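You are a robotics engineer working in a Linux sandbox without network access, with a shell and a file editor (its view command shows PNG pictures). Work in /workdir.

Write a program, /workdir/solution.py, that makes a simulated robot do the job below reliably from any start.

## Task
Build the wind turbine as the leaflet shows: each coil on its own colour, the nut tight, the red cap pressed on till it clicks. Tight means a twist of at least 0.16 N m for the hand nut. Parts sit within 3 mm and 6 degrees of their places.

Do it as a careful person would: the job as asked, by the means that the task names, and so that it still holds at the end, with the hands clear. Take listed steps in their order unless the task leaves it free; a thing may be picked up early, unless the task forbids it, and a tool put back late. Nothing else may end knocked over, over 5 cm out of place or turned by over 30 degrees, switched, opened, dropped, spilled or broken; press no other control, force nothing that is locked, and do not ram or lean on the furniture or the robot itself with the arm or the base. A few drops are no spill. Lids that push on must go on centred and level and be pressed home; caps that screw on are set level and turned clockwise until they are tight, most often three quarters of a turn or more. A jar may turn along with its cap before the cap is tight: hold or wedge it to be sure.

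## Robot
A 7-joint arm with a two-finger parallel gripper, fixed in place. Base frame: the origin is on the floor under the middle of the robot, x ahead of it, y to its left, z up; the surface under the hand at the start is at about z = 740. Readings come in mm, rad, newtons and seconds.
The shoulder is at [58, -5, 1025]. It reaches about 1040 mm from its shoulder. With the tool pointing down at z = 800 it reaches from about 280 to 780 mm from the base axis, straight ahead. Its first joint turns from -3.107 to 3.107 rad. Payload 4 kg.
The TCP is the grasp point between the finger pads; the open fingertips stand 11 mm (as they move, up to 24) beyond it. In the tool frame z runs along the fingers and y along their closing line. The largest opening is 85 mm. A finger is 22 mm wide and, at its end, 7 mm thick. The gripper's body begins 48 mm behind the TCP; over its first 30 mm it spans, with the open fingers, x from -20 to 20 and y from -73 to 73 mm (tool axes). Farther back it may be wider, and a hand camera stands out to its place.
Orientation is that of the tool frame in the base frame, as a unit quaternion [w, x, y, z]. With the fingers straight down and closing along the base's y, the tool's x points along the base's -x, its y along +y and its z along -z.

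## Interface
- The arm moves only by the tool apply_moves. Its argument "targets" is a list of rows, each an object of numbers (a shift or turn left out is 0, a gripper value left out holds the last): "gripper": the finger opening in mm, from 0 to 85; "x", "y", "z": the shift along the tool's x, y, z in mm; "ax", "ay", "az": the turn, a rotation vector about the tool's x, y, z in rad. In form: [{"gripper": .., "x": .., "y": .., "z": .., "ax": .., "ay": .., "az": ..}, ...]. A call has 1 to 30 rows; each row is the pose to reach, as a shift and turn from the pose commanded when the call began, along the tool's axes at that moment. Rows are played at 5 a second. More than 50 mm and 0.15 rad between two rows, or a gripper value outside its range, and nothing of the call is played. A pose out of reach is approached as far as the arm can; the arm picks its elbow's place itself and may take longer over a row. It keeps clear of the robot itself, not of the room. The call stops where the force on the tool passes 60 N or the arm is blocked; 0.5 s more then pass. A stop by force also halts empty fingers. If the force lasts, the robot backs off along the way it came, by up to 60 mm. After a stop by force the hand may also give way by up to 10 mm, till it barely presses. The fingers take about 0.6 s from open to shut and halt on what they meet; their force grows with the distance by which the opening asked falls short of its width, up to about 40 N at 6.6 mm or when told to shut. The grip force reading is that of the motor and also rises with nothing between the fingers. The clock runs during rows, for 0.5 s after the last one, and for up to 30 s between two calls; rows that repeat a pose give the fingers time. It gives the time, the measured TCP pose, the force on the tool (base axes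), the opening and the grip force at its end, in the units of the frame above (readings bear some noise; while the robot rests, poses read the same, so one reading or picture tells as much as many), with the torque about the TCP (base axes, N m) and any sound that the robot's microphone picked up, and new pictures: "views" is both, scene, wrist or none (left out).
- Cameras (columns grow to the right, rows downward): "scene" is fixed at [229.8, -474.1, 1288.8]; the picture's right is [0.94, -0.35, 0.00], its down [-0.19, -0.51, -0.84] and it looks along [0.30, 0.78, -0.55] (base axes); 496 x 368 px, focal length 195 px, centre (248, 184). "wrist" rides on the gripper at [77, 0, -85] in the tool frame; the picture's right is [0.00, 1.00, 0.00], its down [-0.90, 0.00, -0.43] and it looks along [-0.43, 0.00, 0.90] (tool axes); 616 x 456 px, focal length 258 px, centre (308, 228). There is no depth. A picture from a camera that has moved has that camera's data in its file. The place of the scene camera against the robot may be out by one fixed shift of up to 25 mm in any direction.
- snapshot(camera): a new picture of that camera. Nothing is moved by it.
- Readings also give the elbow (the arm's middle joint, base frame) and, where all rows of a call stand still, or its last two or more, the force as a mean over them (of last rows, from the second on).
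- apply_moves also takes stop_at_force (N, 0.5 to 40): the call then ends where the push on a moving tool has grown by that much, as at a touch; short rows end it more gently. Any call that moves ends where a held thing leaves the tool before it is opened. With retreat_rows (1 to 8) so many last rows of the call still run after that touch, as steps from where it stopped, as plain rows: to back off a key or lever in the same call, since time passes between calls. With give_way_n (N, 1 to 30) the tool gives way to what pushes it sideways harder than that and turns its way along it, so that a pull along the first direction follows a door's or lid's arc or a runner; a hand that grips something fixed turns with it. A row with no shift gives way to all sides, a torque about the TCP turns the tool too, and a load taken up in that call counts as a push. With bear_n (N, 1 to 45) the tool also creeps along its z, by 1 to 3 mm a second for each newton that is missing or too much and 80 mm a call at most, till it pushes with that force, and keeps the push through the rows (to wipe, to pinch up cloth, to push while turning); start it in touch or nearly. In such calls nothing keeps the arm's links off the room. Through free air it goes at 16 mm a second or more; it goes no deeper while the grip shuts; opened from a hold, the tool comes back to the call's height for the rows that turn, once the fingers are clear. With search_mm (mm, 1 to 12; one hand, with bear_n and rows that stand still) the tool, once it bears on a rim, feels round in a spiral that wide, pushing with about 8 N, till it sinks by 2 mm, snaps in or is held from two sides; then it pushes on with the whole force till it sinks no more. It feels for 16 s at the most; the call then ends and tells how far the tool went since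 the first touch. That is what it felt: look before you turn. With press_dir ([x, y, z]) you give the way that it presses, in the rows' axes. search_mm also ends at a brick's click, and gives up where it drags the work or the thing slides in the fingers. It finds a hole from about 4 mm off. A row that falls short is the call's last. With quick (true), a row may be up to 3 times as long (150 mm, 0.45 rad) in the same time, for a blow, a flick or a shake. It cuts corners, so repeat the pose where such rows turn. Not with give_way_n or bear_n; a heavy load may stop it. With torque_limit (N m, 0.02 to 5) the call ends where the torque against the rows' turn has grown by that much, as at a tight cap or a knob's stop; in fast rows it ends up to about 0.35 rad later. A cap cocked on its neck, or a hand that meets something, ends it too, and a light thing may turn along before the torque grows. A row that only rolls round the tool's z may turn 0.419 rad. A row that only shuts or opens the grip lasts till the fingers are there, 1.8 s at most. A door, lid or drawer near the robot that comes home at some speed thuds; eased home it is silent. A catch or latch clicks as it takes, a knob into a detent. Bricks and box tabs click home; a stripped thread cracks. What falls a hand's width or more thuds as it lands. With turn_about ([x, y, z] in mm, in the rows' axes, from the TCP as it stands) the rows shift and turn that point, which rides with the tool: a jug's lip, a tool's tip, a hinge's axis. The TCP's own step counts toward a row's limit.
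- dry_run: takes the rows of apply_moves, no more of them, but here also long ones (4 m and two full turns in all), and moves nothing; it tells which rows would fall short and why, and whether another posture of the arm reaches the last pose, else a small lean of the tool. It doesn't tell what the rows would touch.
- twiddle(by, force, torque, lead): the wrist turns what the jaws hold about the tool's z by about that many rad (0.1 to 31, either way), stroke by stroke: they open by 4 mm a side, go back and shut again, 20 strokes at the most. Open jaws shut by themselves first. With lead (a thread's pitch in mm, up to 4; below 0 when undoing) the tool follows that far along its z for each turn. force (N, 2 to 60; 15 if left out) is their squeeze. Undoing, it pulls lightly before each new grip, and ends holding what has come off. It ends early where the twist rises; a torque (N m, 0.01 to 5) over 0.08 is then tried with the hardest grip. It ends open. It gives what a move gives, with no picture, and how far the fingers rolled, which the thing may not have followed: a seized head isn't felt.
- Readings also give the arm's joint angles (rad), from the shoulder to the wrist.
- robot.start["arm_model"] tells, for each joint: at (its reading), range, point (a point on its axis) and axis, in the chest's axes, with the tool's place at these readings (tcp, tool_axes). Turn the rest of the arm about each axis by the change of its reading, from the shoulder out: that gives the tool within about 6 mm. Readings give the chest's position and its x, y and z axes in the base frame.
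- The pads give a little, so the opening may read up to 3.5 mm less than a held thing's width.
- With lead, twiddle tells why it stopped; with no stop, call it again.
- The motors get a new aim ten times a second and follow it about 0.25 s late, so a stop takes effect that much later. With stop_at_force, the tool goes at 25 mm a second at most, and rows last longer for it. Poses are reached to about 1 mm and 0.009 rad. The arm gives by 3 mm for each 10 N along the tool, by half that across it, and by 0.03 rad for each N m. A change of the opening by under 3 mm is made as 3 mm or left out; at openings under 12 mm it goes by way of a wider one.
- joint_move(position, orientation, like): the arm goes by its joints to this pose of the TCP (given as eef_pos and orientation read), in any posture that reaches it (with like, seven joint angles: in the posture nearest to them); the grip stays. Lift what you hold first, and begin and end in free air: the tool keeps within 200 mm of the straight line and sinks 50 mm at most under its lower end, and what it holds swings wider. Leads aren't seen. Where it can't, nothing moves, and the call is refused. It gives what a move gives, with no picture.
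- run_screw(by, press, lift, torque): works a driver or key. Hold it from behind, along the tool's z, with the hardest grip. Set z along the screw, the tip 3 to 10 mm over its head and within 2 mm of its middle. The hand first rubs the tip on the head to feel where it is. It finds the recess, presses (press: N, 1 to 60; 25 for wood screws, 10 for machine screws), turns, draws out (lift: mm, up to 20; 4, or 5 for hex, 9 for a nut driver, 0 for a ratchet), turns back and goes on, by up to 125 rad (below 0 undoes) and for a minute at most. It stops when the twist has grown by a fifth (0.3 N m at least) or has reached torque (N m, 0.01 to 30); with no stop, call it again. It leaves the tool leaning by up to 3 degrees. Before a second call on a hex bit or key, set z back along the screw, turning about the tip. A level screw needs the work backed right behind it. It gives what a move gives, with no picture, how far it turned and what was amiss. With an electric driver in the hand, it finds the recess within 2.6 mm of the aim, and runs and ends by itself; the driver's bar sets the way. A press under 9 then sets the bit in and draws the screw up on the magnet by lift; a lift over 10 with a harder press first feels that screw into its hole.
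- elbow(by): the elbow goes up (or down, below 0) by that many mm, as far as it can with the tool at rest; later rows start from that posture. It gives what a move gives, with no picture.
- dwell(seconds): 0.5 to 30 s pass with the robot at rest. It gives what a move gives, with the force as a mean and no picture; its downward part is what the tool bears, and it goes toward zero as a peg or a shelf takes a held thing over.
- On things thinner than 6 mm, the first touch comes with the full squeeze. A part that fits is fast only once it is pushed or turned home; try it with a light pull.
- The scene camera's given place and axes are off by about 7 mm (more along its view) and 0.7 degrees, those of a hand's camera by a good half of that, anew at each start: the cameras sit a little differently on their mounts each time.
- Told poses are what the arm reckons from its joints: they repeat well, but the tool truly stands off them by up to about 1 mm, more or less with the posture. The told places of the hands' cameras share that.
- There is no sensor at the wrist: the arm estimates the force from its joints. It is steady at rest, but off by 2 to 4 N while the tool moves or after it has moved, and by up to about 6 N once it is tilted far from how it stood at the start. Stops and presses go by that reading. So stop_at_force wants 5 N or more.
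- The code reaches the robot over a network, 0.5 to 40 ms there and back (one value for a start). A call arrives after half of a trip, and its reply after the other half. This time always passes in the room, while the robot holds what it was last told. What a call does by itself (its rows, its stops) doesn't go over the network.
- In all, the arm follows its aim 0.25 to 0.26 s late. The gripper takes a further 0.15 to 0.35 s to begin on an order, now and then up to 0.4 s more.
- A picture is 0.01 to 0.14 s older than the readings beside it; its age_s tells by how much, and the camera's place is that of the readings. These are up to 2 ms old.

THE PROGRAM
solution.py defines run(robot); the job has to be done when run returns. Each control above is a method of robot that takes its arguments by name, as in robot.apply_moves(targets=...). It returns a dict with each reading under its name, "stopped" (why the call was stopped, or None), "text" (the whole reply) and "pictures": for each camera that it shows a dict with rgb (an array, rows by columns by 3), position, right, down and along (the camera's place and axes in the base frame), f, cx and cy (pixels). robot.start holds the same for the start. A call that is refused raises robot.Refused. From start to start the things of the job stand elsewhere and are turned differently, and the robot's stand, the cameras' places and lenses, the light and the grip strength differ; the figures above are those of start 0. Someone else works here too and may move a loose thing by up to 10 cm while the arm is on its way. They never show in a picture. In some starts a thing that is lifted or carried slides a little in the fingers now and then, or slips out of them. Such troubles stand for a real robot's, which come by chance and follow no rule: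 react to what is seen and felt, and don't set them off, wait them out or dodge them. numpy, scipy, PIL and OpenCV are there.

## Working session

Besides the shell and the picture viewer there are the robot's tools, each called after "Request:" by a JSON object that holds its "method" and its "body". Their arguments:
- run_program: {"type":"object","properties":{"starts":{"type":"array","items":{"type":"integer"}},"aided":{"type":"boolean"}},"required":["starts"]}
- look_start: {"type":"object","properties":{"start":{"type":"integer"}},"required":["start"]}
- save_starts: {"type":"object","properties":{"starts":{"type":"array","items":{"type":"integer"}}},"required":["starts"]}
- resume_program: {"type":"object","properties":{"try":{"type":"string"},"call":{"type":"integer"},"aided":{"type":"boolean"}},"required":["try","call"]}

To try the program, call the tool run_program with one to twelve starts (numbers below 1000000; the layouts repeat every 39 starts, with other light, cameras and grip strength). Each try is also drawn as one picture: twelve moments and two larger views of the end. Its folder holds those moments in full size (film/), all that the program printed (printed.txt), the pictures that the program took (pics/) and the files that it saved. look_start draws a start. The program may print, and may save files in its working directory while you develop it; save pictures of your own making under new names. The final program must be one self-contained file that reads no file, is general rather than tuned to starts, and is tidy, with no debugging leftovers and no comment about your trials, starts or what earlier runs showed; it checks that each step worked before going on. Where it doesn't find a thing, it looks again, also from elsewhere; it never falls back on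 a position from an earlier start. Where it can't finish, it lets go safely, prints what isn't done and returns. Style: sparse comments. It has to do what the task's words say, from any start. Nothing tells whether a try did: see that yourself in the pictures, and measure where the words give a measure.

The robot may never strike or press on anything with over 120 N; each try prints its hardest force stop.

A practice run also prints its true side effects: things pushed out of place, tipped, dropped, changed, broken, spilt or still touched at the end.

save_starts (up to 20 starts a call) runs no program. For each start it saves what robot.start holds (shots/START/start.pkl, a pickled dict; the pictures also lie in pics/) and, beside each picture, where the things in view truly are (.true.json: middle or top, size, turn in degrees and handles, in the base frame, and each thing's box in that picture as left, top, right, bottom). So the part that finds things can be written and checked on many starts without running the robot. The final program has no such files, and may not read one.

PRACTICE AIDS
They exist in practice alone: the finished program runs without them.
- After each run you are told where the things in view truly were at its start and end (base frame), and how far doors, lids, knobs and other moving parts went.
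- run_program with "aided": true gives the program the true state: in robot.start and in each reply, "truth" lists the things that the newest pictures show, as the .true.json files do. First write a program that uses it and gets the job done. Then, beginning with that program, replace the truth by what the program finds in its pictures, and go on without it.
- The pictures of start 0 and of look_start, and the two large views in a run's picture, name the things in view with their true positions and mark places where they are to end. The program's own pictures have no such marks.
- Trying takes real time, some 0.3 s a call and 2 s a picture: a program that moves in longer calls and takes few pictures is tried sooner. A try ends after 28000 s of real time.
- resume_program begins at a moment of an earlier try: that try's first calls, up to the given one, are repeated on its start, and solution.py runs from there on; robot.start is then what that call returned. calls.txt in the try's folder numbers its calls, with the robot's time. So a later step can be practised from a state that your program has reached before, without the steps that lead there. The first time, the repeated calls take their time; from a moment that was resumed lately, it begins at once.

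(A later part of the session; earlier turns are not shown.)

View /workdir/v/a.png

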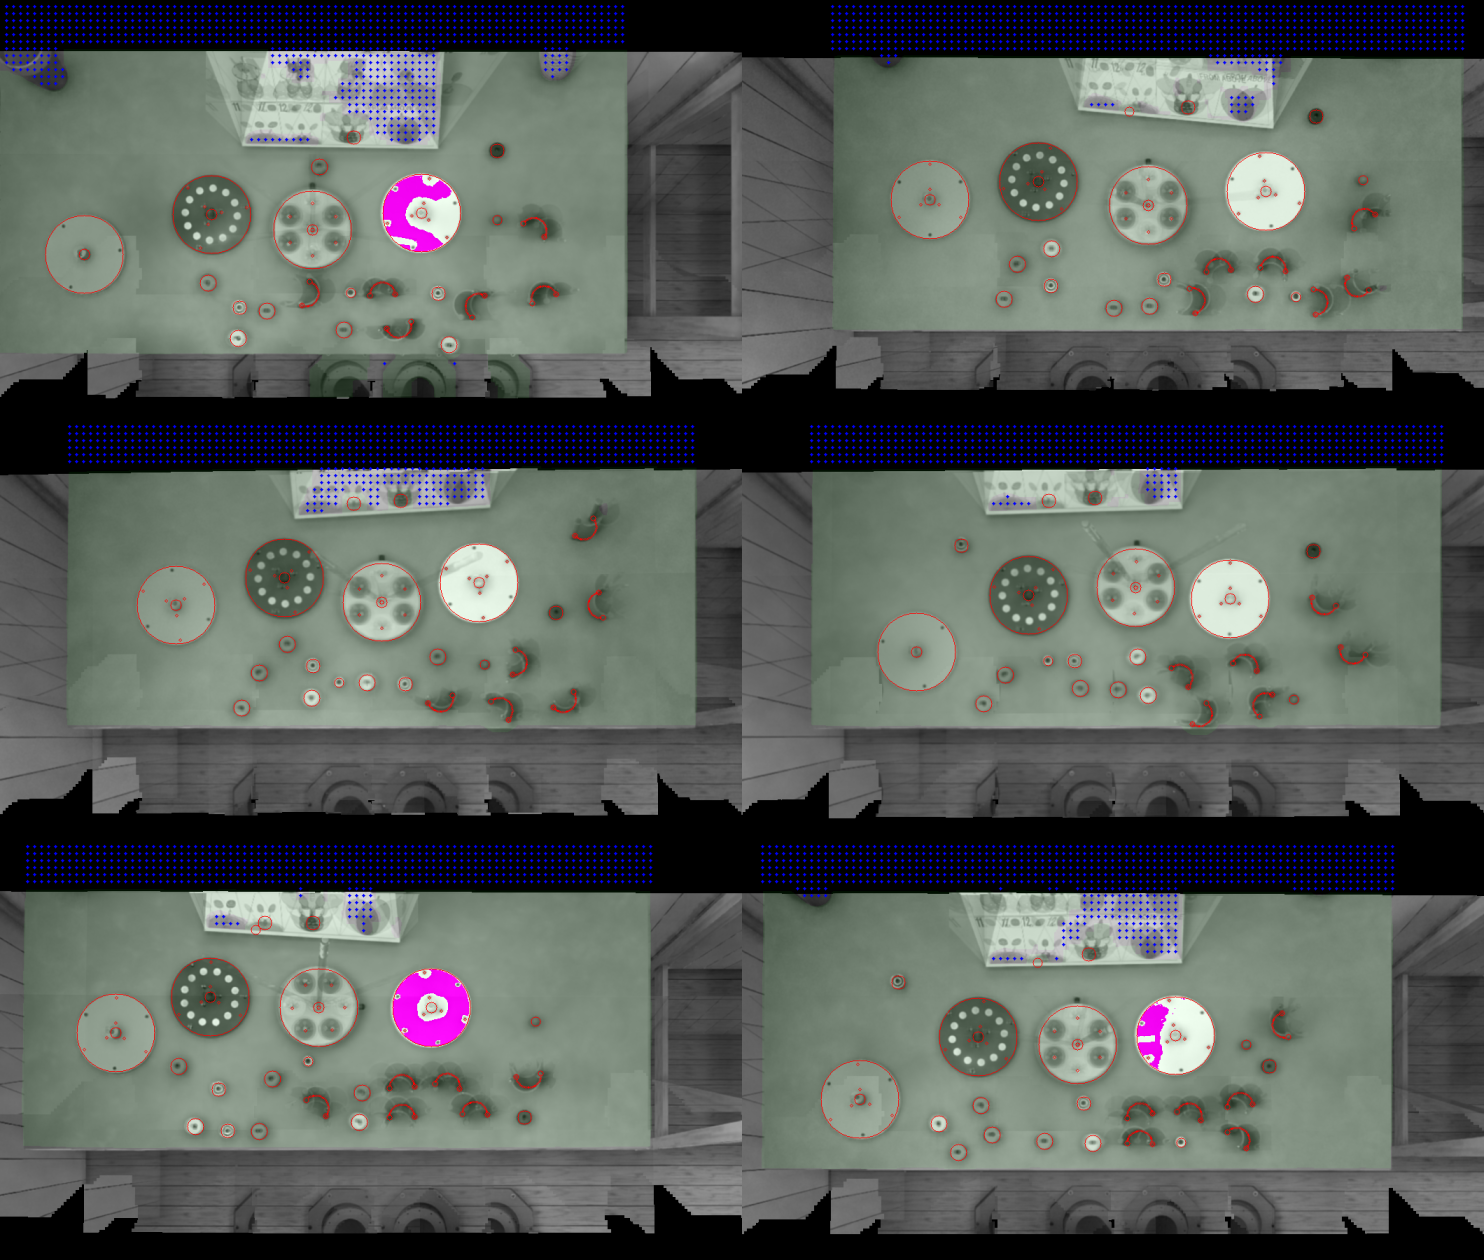

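```bash
cd /workdir && ls -la . src && cat src/a_geom.py src/b_parts.py
```

```text
.:
total 80
drwxr-xr-x  8 agent agent 4096 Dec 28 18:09 .
drwxr-xr-x 22 root  root  4096 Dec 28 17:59 ..
-rw-r--r--  1 agent agent 1398 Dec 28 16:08 base0.py
-rw-r--r--  1 agent agent 1786 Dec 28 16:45 base1.py
-rw-r--r--  1 agent agent  213 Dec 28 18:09 lib.py
-rw-r--r--  1 agent agent  208 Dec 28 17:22 m0.npy
-rw-r--r--  1 agent agent 3055 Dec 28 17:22 meas.py
-rw-r--r--  1 agent agent 4746 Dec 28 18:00 meas2.py
drwxr-xr-x  2 agent agent 4096 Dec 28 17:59 pics
drwxr-xr-x 14 agent agent 4096 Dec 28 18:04 runs
drwxr-xr-x 22 agent agent 4096 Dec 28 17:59 shots
-rw-r--r--  1 agent agent 8844 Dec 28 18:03 solution.py
drwxr-xr-x  2 agent agent 4096 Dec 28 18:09 src
drwxr-xr-x  3 agent agent 4096 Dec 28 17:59 start0
-rw-r--r--  1 agent agent 1241 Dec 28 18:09 t1.py
drwxr-xr-x  2 agent agent 4096 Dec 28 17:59 v

src:
total 52
drwxr-xr-x 2 agent agent 4096 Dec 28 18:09 .
drwxr-xr-x 8 agent agent 4096 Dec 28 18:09 ..
-rw-r--r-- 1 agent agent 4989 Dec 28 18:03 a_geom.py
-rw-r--r-- 1 agent agent 7415 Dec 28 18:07 b_parts.py
-rw-r--r-- 1 agent agent 8734 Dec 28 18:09 c2_survey.py
-rw-r--r-- 1 agent agent 8338 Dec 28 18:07 c_vision.py
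-rw-r--r-- 1 agent agent 3172 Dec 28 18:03 d_arm.py
Wrist cam: pinhole, f right, centre = told-0.5px; mount error ~5mm/0.6deg per start (fit 6 dof on base patches, meas.py). Base top z=758, patches r23 at radius 56.
Told camera position = eef_pos + const bias(0.5mm, base frame) + 0.15 noise -> take tool pose from the camera data.
DIMS (above table): base r85 top18, collar r12 top28, coil pegs r4 top32, shaft r5 to 221, M8 to 247, black stub 14 long on a yellow patch's side. coil r18 h16 hole5.3; bearing r15 h12 rings 12.2/8.3/5.4; magnet disc r85 t8 hub r13 h26 bore5.35, pegs r3 h10 at radius 22 & 76 (yaw+120k), magnets r7.5 at 56 (15deg off); white t5 hub h23, holes r3.75 at 76 (yaw+120k), pegs at +60; cover same w/o pegs; scoop posts r6.5 chord54 h60 pin to 70, x=inner->pin, apex at +y; bush r11 h12; nut r15.6 h14 hole4.2; cap r11 h22 dome.
Stack: bearing 28, magnet 40, scoops 48, white 108, scoops 113, cover 173, bearing 196, bush 208, nut ~220. Leaflet rotor yaw: lower pegs at stub direction-90+120k (keep it so).
Plan: leaned (35deg, camera low) grasps guide parts down the shaft; move base closer if >~630 from shoulder; src/*.py concatenated by build.sh into solution.py
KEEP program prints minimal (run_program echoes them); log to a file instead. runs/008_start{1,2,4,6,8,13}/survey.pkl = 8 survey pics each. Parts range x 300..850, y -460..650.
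"""Builds the wind turbine kit in the leaflet's twelve steps, guided by the wrist camera."""
import itertools
from collections import namedtuple

import cv2
import numpy as np
from scipy.ndimage import distance_transform_edt, map_coordinates
from scipy.optimize import least_squares
from scipy.spatial.transform import Rotation

DEG = np.pi / 180
UP = np.array([0.0, 0.0, 1.0])


class Trouble(Exception):
    """A step did not work; it may be tried again."""


# ---------------------------------------------------------------- geometry

def wrap(a, period=2 * np.pi):
    return (a + period / 2) % period - period / 2


def polar(r, a, z=0.0):
    return np.stack(np.broadcast_arrays(r * np.cos(a), r * np.sin(a), z), -1)


def unit(v):
    return v / (np.linalg.norm(v, axis=-1, keepdims=True) + 1e-12)


def rot(vector):
    return Rotation.from_rotvec(vector).as_matrix()


def rotvec(matrix):
    return Rotation.from_matrix(matrix).as_rotvec()


def frame(p, R=np.eye(3)):
    T = np.eye(4)
    T[:3, :3], T[:3, 3] = R, p
    return T


def flat(p, yaw=0.0):
    return frame(p, rot(UP * yaw))


def inv(T):
    return frame(-T[:3, :3].T @ T[:3, 3], T[:3, :3].T)


def carry(T, points):
    return points @ T[:3, :3].T + T[:3, 3]


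def shifted(T, d):
    return frame(T[:3, 3] + d, T[:3, :3])


def yaw_of(T):
    return np.arctan2(-T[0, 1], T[1, 1])


def tilt_of(T):
    return np.arccos(np.clip(T[2, 2], -1, 1))


def gap(a, b):
    return float(np.hypot(a[0] - b[0], a[1] - b[1]))


def attitude(yaw, lean=0.0):
    """Tool axes: the camera's side points along yaw, and the hand leans over to that side."""
    yaw, lean = np.broadcast_arrays(yaw, lean)
    x = polar(np.cos(lean), yaw, -np.sin(lean))
    y = polar(1.0, yaw - np.pi / 2)
    return np.stack([x, y, np.cross(x, y)], -1)


def heading(T):
    """Yaw and lean of a tool pose."""
    return np.arctan2(T[0, 1], -T[1, 1]), np.arctan2(-T[2, 0], -T[2, 2])


# ---------------------------------------------------------------- arm and hand

SHOULDER = np.array([60.0, 0.0, 1025.0])
UPPER_ARM, FOREARM, HAND_LENGTH = 420.8, 314.3, 309.5
LENS = frame([77.0, 0.0, -84.3], rot([0, -0.4446, 0]) @ rot(UP * np.pi / 2))


def azimuth(p):
    return np.arctan2(p[..., 1], p[..., 0] - SHOULDER[0])


def posture(p, R):
    """Elbow-up joint angles, their least room to a limit (rad), the elbow and the wrist."""
    x, z = R[..., 0], R[..., 2]
    wrist = p - HAND_LENGTH * z
    az, w = azimuth(wrist), wrist - SHOULDER
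    fold = ((w ** 2).sum(-1) - UPPER_ARM ** 2 - FOREARM ** 2) / (2 * UPPER_ARM * FOREARM)
    q4 = np.arccos(np.clip(fold, -1, 1))
    q2 = (np.arctan2(np.hypot(w[..., 0], w[..., 1]), w[..., 2])
          - np.arctan2(FOREARM * np.sin(q4), UPPER_ARM + FOREARM * np.cos(q4)))
    fore = polar(np.sin(q2 + q4), az, np.cos(q2 + q4))
    under = polar(np.cos(q2 + q4), az, -np.sin(q2 + q4))
    along = (z * fore).sum(-1)
    q6 = np.arccos(np.clip(along, -1, 1))
    q5 = np.arctan2((z * polar(1.0, az - np.pi / 2)).sum(-1), (z * under).sum(-1))
    x0 = unit(fore - along[..., None] * z)
    q7 = np.arctan2((np.cross(x, x0) * z).sum(-1), (x0 * x).sum(-1))
    room = np.min([q4 - 0.3, 2.45 - q4, q6 - 0.3, 2.0 - q6, 2.2 - abs(q5), 2.92 - abs(q7)], 0)
    elbow = SHOULDER + UPPER_ARM * polar(np.sin(q2), az, np.cos(q2))
    return np.stack([az, q2, 0 * az, q4, q5, q6, q7], -1), room, elbow, wrist


def tip_length(opening):
    """How far the fingertips stand beyond the TCP; they swing out as they close."""
    return 11 + 0.93 * (np.sqrt(57.15 ** 2 - (opening / 2 - 5) ** 2) - 43.1)


def hand_boxes(opening):
    """The gripper as boxes (low corner, high corner) in the tool frame; the two pads come first."""
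    y, z = opening / 2, tip_length(opening)
    finger = [([-11, y, z - 10], [11, y + 8, z]), ([-11, y, z - 38], [11, y + 13, z - 10]),
              ([-14, y, z - 56], [14, y + 29, z - 38]), ([-20, 0, -96], [20, max(66, y + 31), z - 52])]
    boxes = []
    for lo, hi in finger:
        boxes += [(lo, hi), ([lo[0], -hi[1], lo[2]], [hi[0], -lo[1], hi[2]])]
    return np.array(boxes, float)


def box_spheres(lo, hi, radius):
    axes = [np.linspace(a + radius, b - radius, max(2, int((b - a) / radius / 1.3)))
            if b - a > 2 * radius else [(a + b) / 2] for a, b in zip(lo, hi)]
    return [(*c, radius * 1.15) for c in itertools.product(*axes)]


def hand_spheres(opening):
    """The hand with its camera, its boxes and the wrist, as spheres (x, y, z, radius)."""
    spheres = []
    for (lo, hi), radius in zip(hand_boxes(opening), (3.5, 3.5, 6, 6, 9, 9, 16, 16)):
        spheres += box_spheres(lo, hi, radius)
    spheres += box_spheres([-53, -18, -129], [-30, 18, -89], 7)
    spheres += box_spheres([58, -15, -124], [99, 15, -88], 10)
    spheres += box_spheres([37, -46, -172], [88, 46, -144], 13)
    spheres += [(48, 0, -122, 10)] + [(0, 0, z, 40) for z in range(-115, -250, -20)]
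    spheres += [(0, 0, z, 52) for z in (-265, -290, -315)]
    return np.array(spheres)


# ---------------------------------------------------------------- the kit (mm, z up from a part's foot)

BORE, SEAT_CIRCLE, INNER_PEGS, OUTER_PEGS = 5.35, 56.0, 22.0, 76.0
BASE_TOP, SHAFT_STEP, SHAFT_TOP = 18.0, 221.0, 247.0
SCOOP_ARC, SCOOP_WALL, SCOOP_HEIGHT = 27.0, 4.4, 60.0
COLOURS = ("yellow", "blue", "red")
THIRDS = np.arange(3) * 120 * DEG
CHANNELS = {"light": (0.3, 0.55, 0.15), "red": (1, -1, 0), "yellow": (0, 1, -1), "blue": (-1, 0, 1),
            "teal": (-1, 1, 0), "warm": (1, 0, -1)}
CHANNEL_INDEX = {name: i for i, name in enumerate(CHANNELS)}


class Shape:
    """A part as upright cylinders, and as edge points with the contrast to expect across them.

    An edge's sign is 1 where its channel is stronger inside, -1 where it is weaker and 0 for any contrast.
    """

    def __init__(self, radius, height, period=None):
        self.radius, self.height, self.period = radius, height, period
        self.solids, self.rims, self.flanks = np.zeros((0, 5)), np.zeros((0, 12)), np.zeros((0, 7))

    def solid(self, r, z0, z1, at=(0, 0)):
        self.solids = np.vstack([self.solids, [at[0], at[1], r, z0, z1]])

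    def rim(self, r, z, channel, sign, at=(0, 0), count=None, arc=(0, 360), outline=False):
        count = count or int(np.clip(2.2 * r, 10, 90))
        a = (arc[0] + (arc[1] - arc[0]) * (np.arange(count) + 0.5) / count) * DEG
        tags = np.tile([CHANNEL_INDEX[channel], sign, outline], (count, 1))
        rows = np.c_[polar(r, a, z) + [at[0], at[1], 0], polar(1.0, a + np.pi / 2), polar(1.0, a), tags]
        self.rims = np.vstack([self.rims, rows])

    def flank(self, r, heights, channel, sign, at=(0, 0), slope=0.0):
        for z in heights:
            self.flanks = np.vstack([self.flanks, [at[0], at[1], z, r, slope, CHANNEL_INDEX[channel], sign]])

    def edges(self, eye):
        """Points, normals of their planes through the eye (outward) and tags (channel, sign, outline)."""
        points, outward = self.rims[:, :3], self.rims[:, 6:9]
        normals = unit(np.cross(self.rims[:, 3:6], points - eye))
        normals *= np.sign((normals * outward).sum(1))[:, None]
        found = [(points, normals, self.rims[:, 9:])]
        centre, r, slope = self.flanks[:, :3], self.flanks[:, 3], self.flanks[:, 4]
        to_eye = eye - centre
        cosine = (r - np.tan(slope) * to_eye[:, 2]) / (np.hypot(to_eye[:, 0], to_eye[:, 1]) + 1e-9)
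        ok = abs(cosine) < 1
        for side in (-1, 1):
            a = np.arctan2(to_eye[:, 1], to_eye[:, 0]) + side * np.arccos(np.clip(cosine, -1, 1))
            found.append(((centre + polar(r, a))[ok], polar(np.cos(slope), a, np.sin(slope))[ok],
                          np.c_[self.flanks[:, 5:], np.ones(len(r))][ok]))
        return [np.concatenate(column) for column in zip(*found)]


def seat_offset(k):
    """Coil seat k of the base; the base's x points to a yellow seat."""
    return polar(SEAT_CIRCLE, k * 60 * DEG, BASE_TOP)


def base_shape():
    shape = Shape(85, SHAFT_TOP, np.pi)
    shape.solid(85, 0, BASE_TOP)
    shape.solid(12, 0, 28)
    shape.solid(5, 0, SHAFT_TOP)
    for k in range(6):
        shape.solid(4, 0, 32, seat_offset(k))
        shape.rim(23.15, BASE_TOP, COLOURS[k % 3], 1, seat_offset(k), 30)
    return shape


def coil_shape(colour):
    shape = Shape(18, 16)
    shape.solid(18, 0, 16)
    shape.rim(18, 16, colour, 1)
    shape.rim(5.3, 16, "light", -1, count=16)
    return shape


def bearing_shape():
    shape = Shape(15, 12)
    shape.solid(15, 0, 12)
    shape.rim(12.2, 12, "light", -1, count=32)
    shape.rim(8.3, 12, "light", 1, count=24)
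    return shape


def bush_shape():
    shape = Shape(11, 12)
    shape.solid(11, 0, 12)
    shape.rim(10.9, 11.7, "yellow", 1, outline=True, count=32)
    shape.rim(10.9, 0.3, "yellow", 1, outline=True, count=32)
    shape.flank(11, (3, 6, 9), "yellow", 1)
    shape.rim(5.4, 12, "light", -1, count=20)
    return shape


def nut_shape():
    shape = Shape(15.5, 14)
    shape.solid(15.2, 0.7, 13)
    shape.rim(15.2, 13, "light", -1, outline=True, count=44)
    shape.rim(15.2, 0.7, "light", -1, outline=True, count=44)
    shape.flank(15.2, (4, 7, 10), "light", -1)
    return shape


def cap_shape():
    shape = Shape(11, 22)
    shape.solid(11, 0, 12)
    shape.rim(10.9, 0.2, "red", 1, outline=True, count=32)
    shape.flank(11, (2, 4, 6, 8, 10), "red", 1)
    for slope in np.arange(4, 80, 4) * DEG:
        shape.flank(11 * np.cos(slope), [11 + 11 * np.sin(slope)], "red", 1, slope=slope)
    return shape


def disc_shape(thickness, channel, sign, pegs=None, holes=False):
    shape = Shape(85, thickness + 18, 120 * DEG)
    shape.thickness, shape.pegs = thickness, pegs
    shape.solid(85, 0, thickness)
    shape.solid(13, 0, shape.height)
    shape.rim(BORE, shape.height, "light", -1, count=20)
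    for a in THIRDS:
        if holes:
            shape.rim(3.75, thickness, "light", -1, polar(OUTER_PEGS, a), 16)
        if pegs is not None:
            for r in (INNER_PEGS, OUTER_PEGS):
                shape.solid(3, 0, thickness + 10, polar(r, a + pegs))
    if holes:
        shape.rim(84.7, thickness - 0.2, channel, sign)
    else:
        shape.rim(84.8, thickness - 0.3, channel, sign, outline=True, count=60)
        shape.rim(84.8, 0.3, channel, sign, outline=True, count=60)
        for k in range(12):
            shape.rim(7.6, thickness, "light", 1, polar(SEAT_CIRCLE, (15 + 30 * k) * DEG), 12)
    return shape


def scoop_shape():
    """Its x runs from the plain post to the post with the pin; the wall bulges towards y."""
    shape = Shape(34, 70, 2 * np.pi)
    for a in np.linspace(12, 168, 27) * DEG:
        shape.solid(SCOOP_WALL / 2 + 0.3, 0, SCOOP_HEIGHT, polar(SCOOP_ARC, a))
    for z in (0.3, SCOOP_HEIGHT - 0.3):
        shape.rim(SCOOP_ARC + SCOOP_WALL / 2, z, "teal", 1, count=30, arc=(15, 165), outline=True)
        shape.rim(SCOOP_ARC - SCOOP_WALL / 2, z, "teal", -1, count=30, arc=(15, 165), outline=True)
    heights = np.linspace(4, 56, 12)
    shape.flank(SCOOP_ARC + SCOOP_WALL / 2, heights, "teal", 1)
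    for x in (-SCOOP_ARC, SCOOP_ARC):
        shape.solid(6.5, 0, SCOOP_HEIGHT, (x, 0))
        shape.flank(6.5, heights, "teal", 1, (x, 0))
        for z in (0.6, SCOOP_HEIGHT - 0.8):
            shape.rim(6.4, z, "teal", 1, (x, 0), 18, outline=True)
    shape.solid(3, 0, 70, (SCOOP_ARC, 0))
    return shape


SHAPES = {"base": base_shape(), "bearing": bearing_shape(), "bush": bush_shape(), "nut": nut_shape(),
          "cap": cap_shape(), "scoop": scoop_shape(),
          "magnet disc": disc_shape(8, "light", -1, pegs=0.0),
          "pegged disc": disc_shape(5, "light", 1, pegs=60 * DEG, holes=True),
          "cover disc": disc_shape(5, "warm", 1, holes=True),
          **{colour + " coil": coil_shape(colour) for colour in COLOURS}}
KIT = {**dict.fromkeys(SHAPES, 1), "bearing": 2, "scoop": 6, **{colour + " coil": 2 for colour in COLOURS}}


class Thing:
    def __init__(self, kind, pose):
        self.kind, self.shape, self.pose = kind, SHAPES[kind], pose
        self.built = False

    @property
    def at(self):
        return self.pose[:3, 3]

    def cylinders(self):
        """Rows of x, y, radius, bottom and top in the base frame."""
        solids = self.shape.solids
        foot, top = (carry(self.pose, solids[:, [0, 1, k]]) for k in (3, 4))
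        return np.c_[(foot + top)[:, :2] / 2, solids[:, 2], foot[:, 2], top[:, 2]]
```

```bash
cd /workdir && cat src/c_vision.py src/c2_survey.py
```

```text
# ---------------------------------------------------------------- seeing

def ray_hits_cylinders(eye, points, cylinders, beyond):
    """Whether the line from the eye to each point (or on past it) goes through a cylinder."""
    d = (points - eye)[:, None, :]
    o = eye[:2] - cylinders[:, :2]
    a, b = (d[..., :2] ** 2).sum(-1) + 1e-9, (d[..., :2] * o).sum(-1)
    square = b * b - a * ((o ** 2).sum(-1) - (cylinders[:, 2] - 0.45) ** 2)
    root = np.sqrt(np.maximum(square, 0))
    dz = np.where(abs(d[..., 2]) < 1e-6, 1e-6, d[..., 2])
    low, top = (cylinders[:, 3] + 0.45 - eye[2]) / dz, (cylinders[:, 4] - 0.45 - eye[2]) / dz
    enter = np.maximum(np.maximum((-b - root) / a, np.minimum(low, top)), 0)
    leave = np.minimum(np.minimum((-b + root) / a, np.maximum(low, top)), np.where(beyond, 9.0, 1.0)[:, None])
    return ((square > 0) & (enter < leave)).any(1)


def sample(image, uv):
    return map_coordinates(image, [uv[..., 1], uv[..., 0]], order=1, mode="nearest")


class View:
    """A wrist picture, with the tool's pose and the camera's mounting error applied."""

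    def __init__(self, picture, opening, mount, gains):
        axes = np.c_[picture["right"], picture["down"], picture["along"]]
        self.told = frame(picture["position"], Rotation.from_matrix(axes).as_matrix())
        self.tool = self.told @ inv(LENS)
        self.f, self.centre = picture["f"], np.array([picture["cx"], picture["cy"]]) - 0.5
        self.opening = opening
        self.rgb = cv2.GaussianBlur(picture["rgb"].astype(np.float32), (0, 0), 0.6) * np.float32(gains)
        self.channels = [self.rgb @ np.float32(weights) for weights in CHANNELS.values()]
        self.remount(mount)

    def remount(self, mount):
        self.pose = self.told @ frame(mount[:3], rot(mount[3:] / 100))
        self.eye = self.pose[:3, 3]

    def project(self, points):
        local = (points - self.eye) @ self.pose[:3, :3]
        return self.f * local[..., :2] / np.maximum(local[..., 2:], 1.0) + self.centre

    def shows(self, points, margin=1.2, beyond=False):
        """Whether points lie in the picture and clear of the hand (or, with beyond, of its backdrop too)."""
        uv = self.project(points)
        inside = ((uv > 3) & (uv < np.array(self.rgb.shape[1::-1]) - 4)).all(-1)
        back = inv(self.tool)
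        eye = carry(back, self.eye)
        d = carry(back, points) - eye
        d[abs(d) < 1e-6] = 1e-6
        for lo, hi in hand_boxes(self.opening):
            a, b = (lo - margin - eye) / d, (hi + margin - eye) / d
            enter, leave = np.minimum(a, b).max(-1), np.maximum(a, b).min(-1)
            inside &= ~((enter < leave) & (leave > 0) & (beyond | (enter < 1)))
        return inside

    def edges(self, shape, pose, others=()):
        """The shape's visible edge points (own frame), their picture normals, channels and signs."""
        eye = carry(inv(pose), self.eye)
        points, normals, tags = shape.edges(eye)
        world, outline = carry(pose, points), tags[:, 2] > 0
        seen = self.shows(world, beyond=outline) & ~ray_hits_cylinders(eye, points, shape.solids, outline)
        for thing in others:
            if gap(thing.at, pose[:3, 3]) < 300:
                alike = outline & (thing.shape is shape)
                seen &= ~ray_hits_cylinders(self.eye, world, thing.cylinders() + [0, 0, 1.5, 0, 0.5], alike)
        across = unit(normals @ pose[:3, :3].T @ self.pose[:3, :2])
        return points[seen], across[seen], tags[seen, 0].astype(int), tags[seen, 1]

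    def contrast(self, uv, across, channel, sign, width=0.75):
        """The step across each edge; uv has the edge points along its first axis."""
        across = across.reshape((-1,) + (1,) * (uv.ndim - 2) + (2,)) * width
        step = np.zeros(uv.shape[:-1], np.float32)
        for c in np.unique(channel):
            k = channel == c
            step[k] = sample(self.channels[c], uv[k] - across[k]) - sample(self.channels[c], uv[k] + across[k])
        return step * sign.reshape((-1,) + (1,) * (uv.ndim - 2))

    def match(self, shape, pose, others, reach):
        """Pairs the shape's edge points with edges of the picture within reach pixels."""
        points, across, channel, sign = self.edges(shape, pose, others)
        uv, t = self.project(carry(pose, points)), np.arange(-reach, reach + 0.01, 0.25)
        step = self.contrast(uv[:, None] + across[:, None] * t[:, None], across, channel, sign)
        best = (step * (1 - 0.3 * (t / reach) ** 2)).argmax(1) if len(uv) else np.zeros(0, int)
        k, i = np.clip(best, 1, len(t) - 2), np.arange(len(uv))
        before, peak, after = step[i, k - 1], step[i, k], step[i, k + 1]
        offset = t[k] + 0.25 * np.clip((before - after) / (2 * (before - 2 * peak + after) - 1e-6), -1, 1)
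        good = (best == k) & (peak > 4)
        weight = np.minimum(peak[good] / 15, 1)
        return Match(self, points[good], (uv + across * offset[:, None])[good], across[good], weight, len(uv))


class Match(namedtuple("Match", "view points targets across weight visible")):
    def errors(self, pose):
        return ((self.view.project(carry(pose, self.points)) - self.targets) * self.across).sum(1)


Fit = namedtuple("Fit", "pose quality count")
ON_TABLE = (30, 30, 0, 0, 0, 1)


def nudged(pose, x):
    return frame(pose[:3, 3] + x[:3], rot(x[3:]) @ pose[:3, :3])


def search(views, shape, pose, others=(), span=6.0, turn=0.0, step=1.0):
    """The best place on a grid of level shifts and turns round a guess."""
    ticks = np.arange(-span, span + 0.01, step)
    shifts = np.array([(x, y, 0) for x in ticks for y in ticks])
    turns = np.arange(-turn, turn + 1e-6, 1.3 * step / shape.radius) if turn else [0.0]
    best = (-np.inf, pose)
    for a in turns:
        trial, score = nudged(pose, np.array([0, 0, 0, 0, 0, a])), np.zeros(len(shifts))
        for view in views:
            points, across, channel, sign = view.edges(shape, trial, others)
            uv = view.project(carry(trial, points)[:, None] + shifts)
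            score += np.tanh(view.contrast(uv, across, channel, sign, 1.3) / 25).sum(0)
        if score.max() > best[0]:
            best = (score.max(), shifted(trial, shifts[score.argmax()]))
    return best[1]


def refine(views, shape, guess, others=(), freedom=ON_TABLE, reaches=(3.5, 2, 1.5)):
    """Fits a shape's edges; freedom is how far x, y, z and the turns about them may be off."""
    freedom = np.array(freedom, float) * [1, 1, 1, 1, 1, shape.period is not None]
    free = np.eye(6)[freedom > 0] * freedom
    x = np.zeros(len(free))
    for reach in reaches:
        matches = [view.match(shape, nudged(guess, x @ free), others, reach) for view in views]
        if sum(len(m.points) for m in matches) < 8:
            return Fit(guess, 0.0, sum(m.visible for m in matches))
        for _ in range(2):
            pose = nudged(guess, x @ free)
            weights = [m.weight / np.hypot(1, m.errors(pose) / (0.35 * reach)) for m in matches]

            def residuals(x):
                moved = nudged(guess, x @ free)
                return np.concatenate([m.errors(moved) * w for m, w in zip(matches, weights)] + [1.5 * x])

            x = least_squares(residuals, x, max_nfev=6).x
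    pose, count = nudged(guess, x @ free), sum(m.visible for m in matches)
    return Fit(pose, sum((m.weight * (abs(m.errors(pose)) < 0.9)).sum() for m in matches) / count, count)


def calibrate(views, base, others, mount):
    """The camera's mounting error and the base's pose that best explain views of the base."""
    shape, x = SHAPES["base"], np.r_[mount, np.zeros(4)]

    def apply(x):
        for view in views:
            view.remount(x[:6])
        return nudged(base, np.r_[x[6:9], 0, 0, x[9] / 100])

    for reach in (3.5, 2.5, 1.5):
        pose = apply(x)
        starts = [search([v], shape, pose, others, 14, step=2) if reach > 3 else pose for v in views]
        matches = [v.match(shape, start, others, reach) for v, start in zip(views, starts)]

        def residuals(x):
            moved = apply(x)
            return np.concatenate([m.errors(moved) * m.weight for m in matches] + [x[:6] * 0.1])

        x = least_squares(residuals, x, loss="soft_l1", f_scale=0.4).x
    pose = apply(x)
    return x[:6], pose, max(np.median(abs(m.errors(pose))) for m in matches if len(m.points) > 20)


# ---------------------------------------------------------------- finding things on the table

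CELL, CORNER, CELLS = 1.5, np.array([180.0, -720.0]), (600, 1060)


def radial_probes(*rings):
    """Point pairs (stronger, weaker) and a channel, from rings of (radius, radius, channel)."""
    return [(polar(strong, a), polar(weak, a), channel)
            for strong, weak, channel in rings for a in np.arange(16) * np.pi / 8]


# For each kind: the height at which to look, the probes, and the turns to try.
PROBES = {
    "base": (BASE_TOP, [(seat_offset(k) + polar(17, a), seat_offset(k) + polar(28, a), COLOURS[k % 3])
                        for k in range(6) for a in k * 60 * DEG + np.arange(4) * np.pi / 2],
             np.arange(0, 180, 6) * DEG),
    "scoop": (45, [(polar(27, a), polar(r, a), "teal") for r in (15, 39) for a in np.linspace(0, np.pi, 9)]
              + [(polar(27, a), polar(27, b), "teal") for a, b in ((0, -0.6), (np.pi, np.pi + 0.6))],
              np.arange(0, 360, 12) * DEG),
    "magnet disc": (6, radial_probes((90, 80, "light"), (92, 68, "light")), [0]),
    "pegged disc": (5, radial_probes((80, 90, "light"), (68, 92, "light")), [0]),
    "cover disc": (5, radial_probes((80, 90, "warm")), [0]),
    "bearing": (12, radial_probes((13.6, 10.2, "light"), (6.9, 10.2, "light")), [0]),
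    "bush": (10, radial_probes((8.5, 14.5, "yellow"), (8.5, 14.5, "warm")), [0]),
    "nut": (8, radial_probes((20, 11, "light")), [0]),
    "cap": (10, radial_probes((6, 15, "red")), [0]),
    **{c + " coil": (16, radial_probes((14.5, 22, c), (10, 2, c)), [0]) for c in COLOURS}}


class Chart:
    """Views laid over each other on a level grid."""

    def __init__(self, views, table):
        self.views, self.table, self.layers = views, table, {}
        self.masks = [self.weights(view) for view in views]

    @staticmethod
    def weights(view):
        """Per pixel: nothing on the hand, and most where the table is seen steeply."""
        rows, columns = view.rgb.shape[:2]
        uv = np.stack(np.meshgrid(np.arange(2, columns, 4), np.arange(2, rows, 4)), -1) - 0.5
        rays = unit(np.dstack([(uv - view.centre) / view.f, np.ones(uv.shape[:2])])) @ view.pose[:3, :3].T
        weight = view.shows(view.eye + 400 * rays, margin=5) * np.maximum(-rays[..., 2], 0) ** 4
        return cv2.resize(weight.astype(np.float32), (columns, rows), interpolation=cv2.INTER_NEAREST)

    def warp(self, view, image, height):
        K = np.array([[view.f, 0, view.centre[0]], [0, view.f, view.centre[1]], [0, 0, 1]])
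        plane = np.c_[[0, CELL, 0], [CELL, 0, 0], np.r_[CORNER, self.table + height] - view.eye]
        H = K @ view.pose[:3, :3].T @ plane
        ahead = H[2, 0] * np.arange(CELLS[1]) + H[2, 1] * np.arange(CELLS[0])[:, None] + H[2, 2] > 0
        return cv2.warpPerspective(image, H, CELLS[::-1], flags=cv2.INTER_LINEAR | cv2.WARP_INVERSE_MAP) * ahead

    def layer(self, channel, height):
        if (channel, height) not in self.layers:
            total, weight = np.zeros(CELLS, np.float32), np.full(CELLS, 1e-4, np.float32)
            for view, mask in zip(self.views, self.masks):
                total += self.warp(view, view.channels[CHANNEL_INDEX[channel]] * mask, height)
                weight += self.warp(view, mask, height)
            self.layers[channel, height] = np.where(weight > 0.02, total / weight, np.float32(np.nan))
        return self.layers[channel, height]

    def value(self, channel, height, point):
        return sample(self.layer(channel, height), ((point[:2] - CORNER) / CELL)[None, ::-1])[0]

    def candidates(self, kind, count):
        height, probes, turns = PROBES[kind]
        pad = 66
        layers = {c: np.pad(self.layer(c, height), pad, constant_values=np.nan) for c in {p[2] for p in probes}}

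        def moved(channel, offset):
            i, j = np.round(offset[:2] / CELL).astype(int) + pad
            return layers[channel][i:i + CELLS[0], j:j + CELLS[1]]

        best, yaw = np.zeros(CELLS, np.float32), np.zeros(CELLS)
        for turn in turns:
            R, score = rot(UP * turn), np.zeros(CELLS, np.float32)
            for strong, weak, channel in probes:
                step = moved(channel, R @ strong) - moved(channel, R @ weak)
                score += np.fmin(np.fmax(step, -25), 25 + 0.1 * np.fmax(step, 0))
            yaw[score > best] = turn
            best = np.maximum(best, score)
        found = []
        while len(found) < count and best.max() > 5 * len(probes):
            i, j = np.unravel_index(best.argmax(), CELLS)
            found.append((flat(np.r_[CORNER + CELL * np.array([i, j]), self.table], yaw[i, j]),
                          best[i, j] / len(probes) / 25))
            cv2.circle(best, (int(j), int(i)), int(SHAPES[kind].radius / CELL), 0, -1)
        return found

    def best_views(self, point, count=3):
        seeing = [v for v in self.views if v.shows(point + UP * 10, margin=5)]
        return sorted(seeing, key=lambda v: gap(v.eye, point))[:count]

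    def examine(self, kind, guess, others):
        shape, views = SHAPES[kind], self.best_views(guess[:3, 3])
        if not views:
            return Fit(guess, 0.0, 0)
        turn = {"scoop": 14 * DEG, "base": 6 * DEG}.get(kind, 0.0)
        guess = search(views, shape, guess, others, 4.5, turn, 1.5)
        if kind.endswith("disc"):
            guess = search(views, shape, guess, others, 0, 60 * DEG, 1.5)
        return refine(views, shape, guess, others, reaches=(2, 1.5))

    def find(self, wanted, known):
        """Up to the wanted number of each kind, best fits first, clear of what is known."""
        things = list(known)
        for group in (["base"], [k for k in wanted if k.endswith("disc")], ["scoop"],
                      [k for k in wanted if SHAPES[k].radius < 20]):
            fits = []
            for kind in group:
                for guess, score in self.candidates(kind, KIT[kind] + 5) if wanted.get(kind) else ():
                    if not any(overlap(Thing(kind, guess), t) for t in things):
                        fit = self.examine(kind, guess, things)
                        fits.append((fit.quality * min(score, 1), Thing(kind, fit.pose)))
            left = dict(wanted)
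            for merit, thing in sorted(fits, key=lambda f: -f[0]):
                thing.merit = merit
                if merit > 0.25 and left[thing.kind] and not any(overlap(thing, t) for t in things):
                    left[thing.kind] -= 1
                    things.append(thing)
        return things[len(known):]

    def clutter(self, things):
        """Cylinders over whatever else stands on or behind the table, and the cells of bare table."""
        bare = np.zeros(CELLS, bool)
        for view, mask in zip(self.views, self.masks):
            rgb = cv2.blur(view.rgb, (5, 5))
            grey = ((np.ptp(rgb, axis=2) < 0.075 * rgb.mean(2) + 2) | (rgb.min(2) > 215)) & (mask > 0.05)
            bare |= self.warp(view, cv2.erode(grey.astype(np.float32), np.ones((3, 3))), 0) > 0.5
        bare = bare.astype(np.uint8)
        for thing in things:
            i, j = ((thing.at[:2] - CORNER) / CELL).astype(int)
            cv2.circle(bare, (int(j), int(i)), int((thing.shape.radius + 14) / CELL), 1, -1)
        bare = cv2.morphologyEx(bare, cv2.MORPH_CLOSE, np.ones((5, 5), np.uint8))
        bare = cv2.morphologyEx(bare, cv2.MORPH_OPEN, np.ones((21, 21), np.uint8))
        _, labels, stats, _ = cv2.connectedComponentsWithStats(bare)
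        bare = labels == 1 + stats[1:, cv2.CC_STAT_AREA].argmax()
        depth = distance_transform_edt(~bare) * CELL
        behind = np.maximum.accumulate(bare, 0) & (depth > 8) & (depth < 170)
        i, j = np.nonzero(behind[::10, ::10])
        tops = self.table + np.minimum(20 + 1.7 * depth[::10, ::10][i, j], 265)
        return np.c_[CORNER + 10 * CELL * np.c_[i, j], 10 + 0 * i, self.table + 0 * i, tops], bare


def overlap(a, b):
    if gap(a.at, b.at) > a.shape.radius + b.shape.radius:
        return False
    p, q = a.cylinders(), b.cylinders()
    apart = np.linalg.norm(p[:, None, :2] - q[:, :2], axis=-1) - p[:, None, 2] - q[:, 2]
    return apart.min() < -3 or (a.kind == b.kind and gap(a.at, b.at) < 20)


def white_balance(views, table):
    """Gains that make the table grey, with a brightness of 130."""
    points = np.array([(x, y, table) for x in range(420, 780, 10) for y in range(-400, 600, 10)], float)
    colours = []
    for view in views:
        u, v = view.project(points[view.shows(points, margin=5)]).astype(int).T
        colours.append(view.rgb[v, u])
    colours = np.concatenate(colours) + 1
    tint = np.median(colours / colours.mean(1, keepdims=True), 0)
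    return 130 / tint / np.median(colours.mean(1))
```

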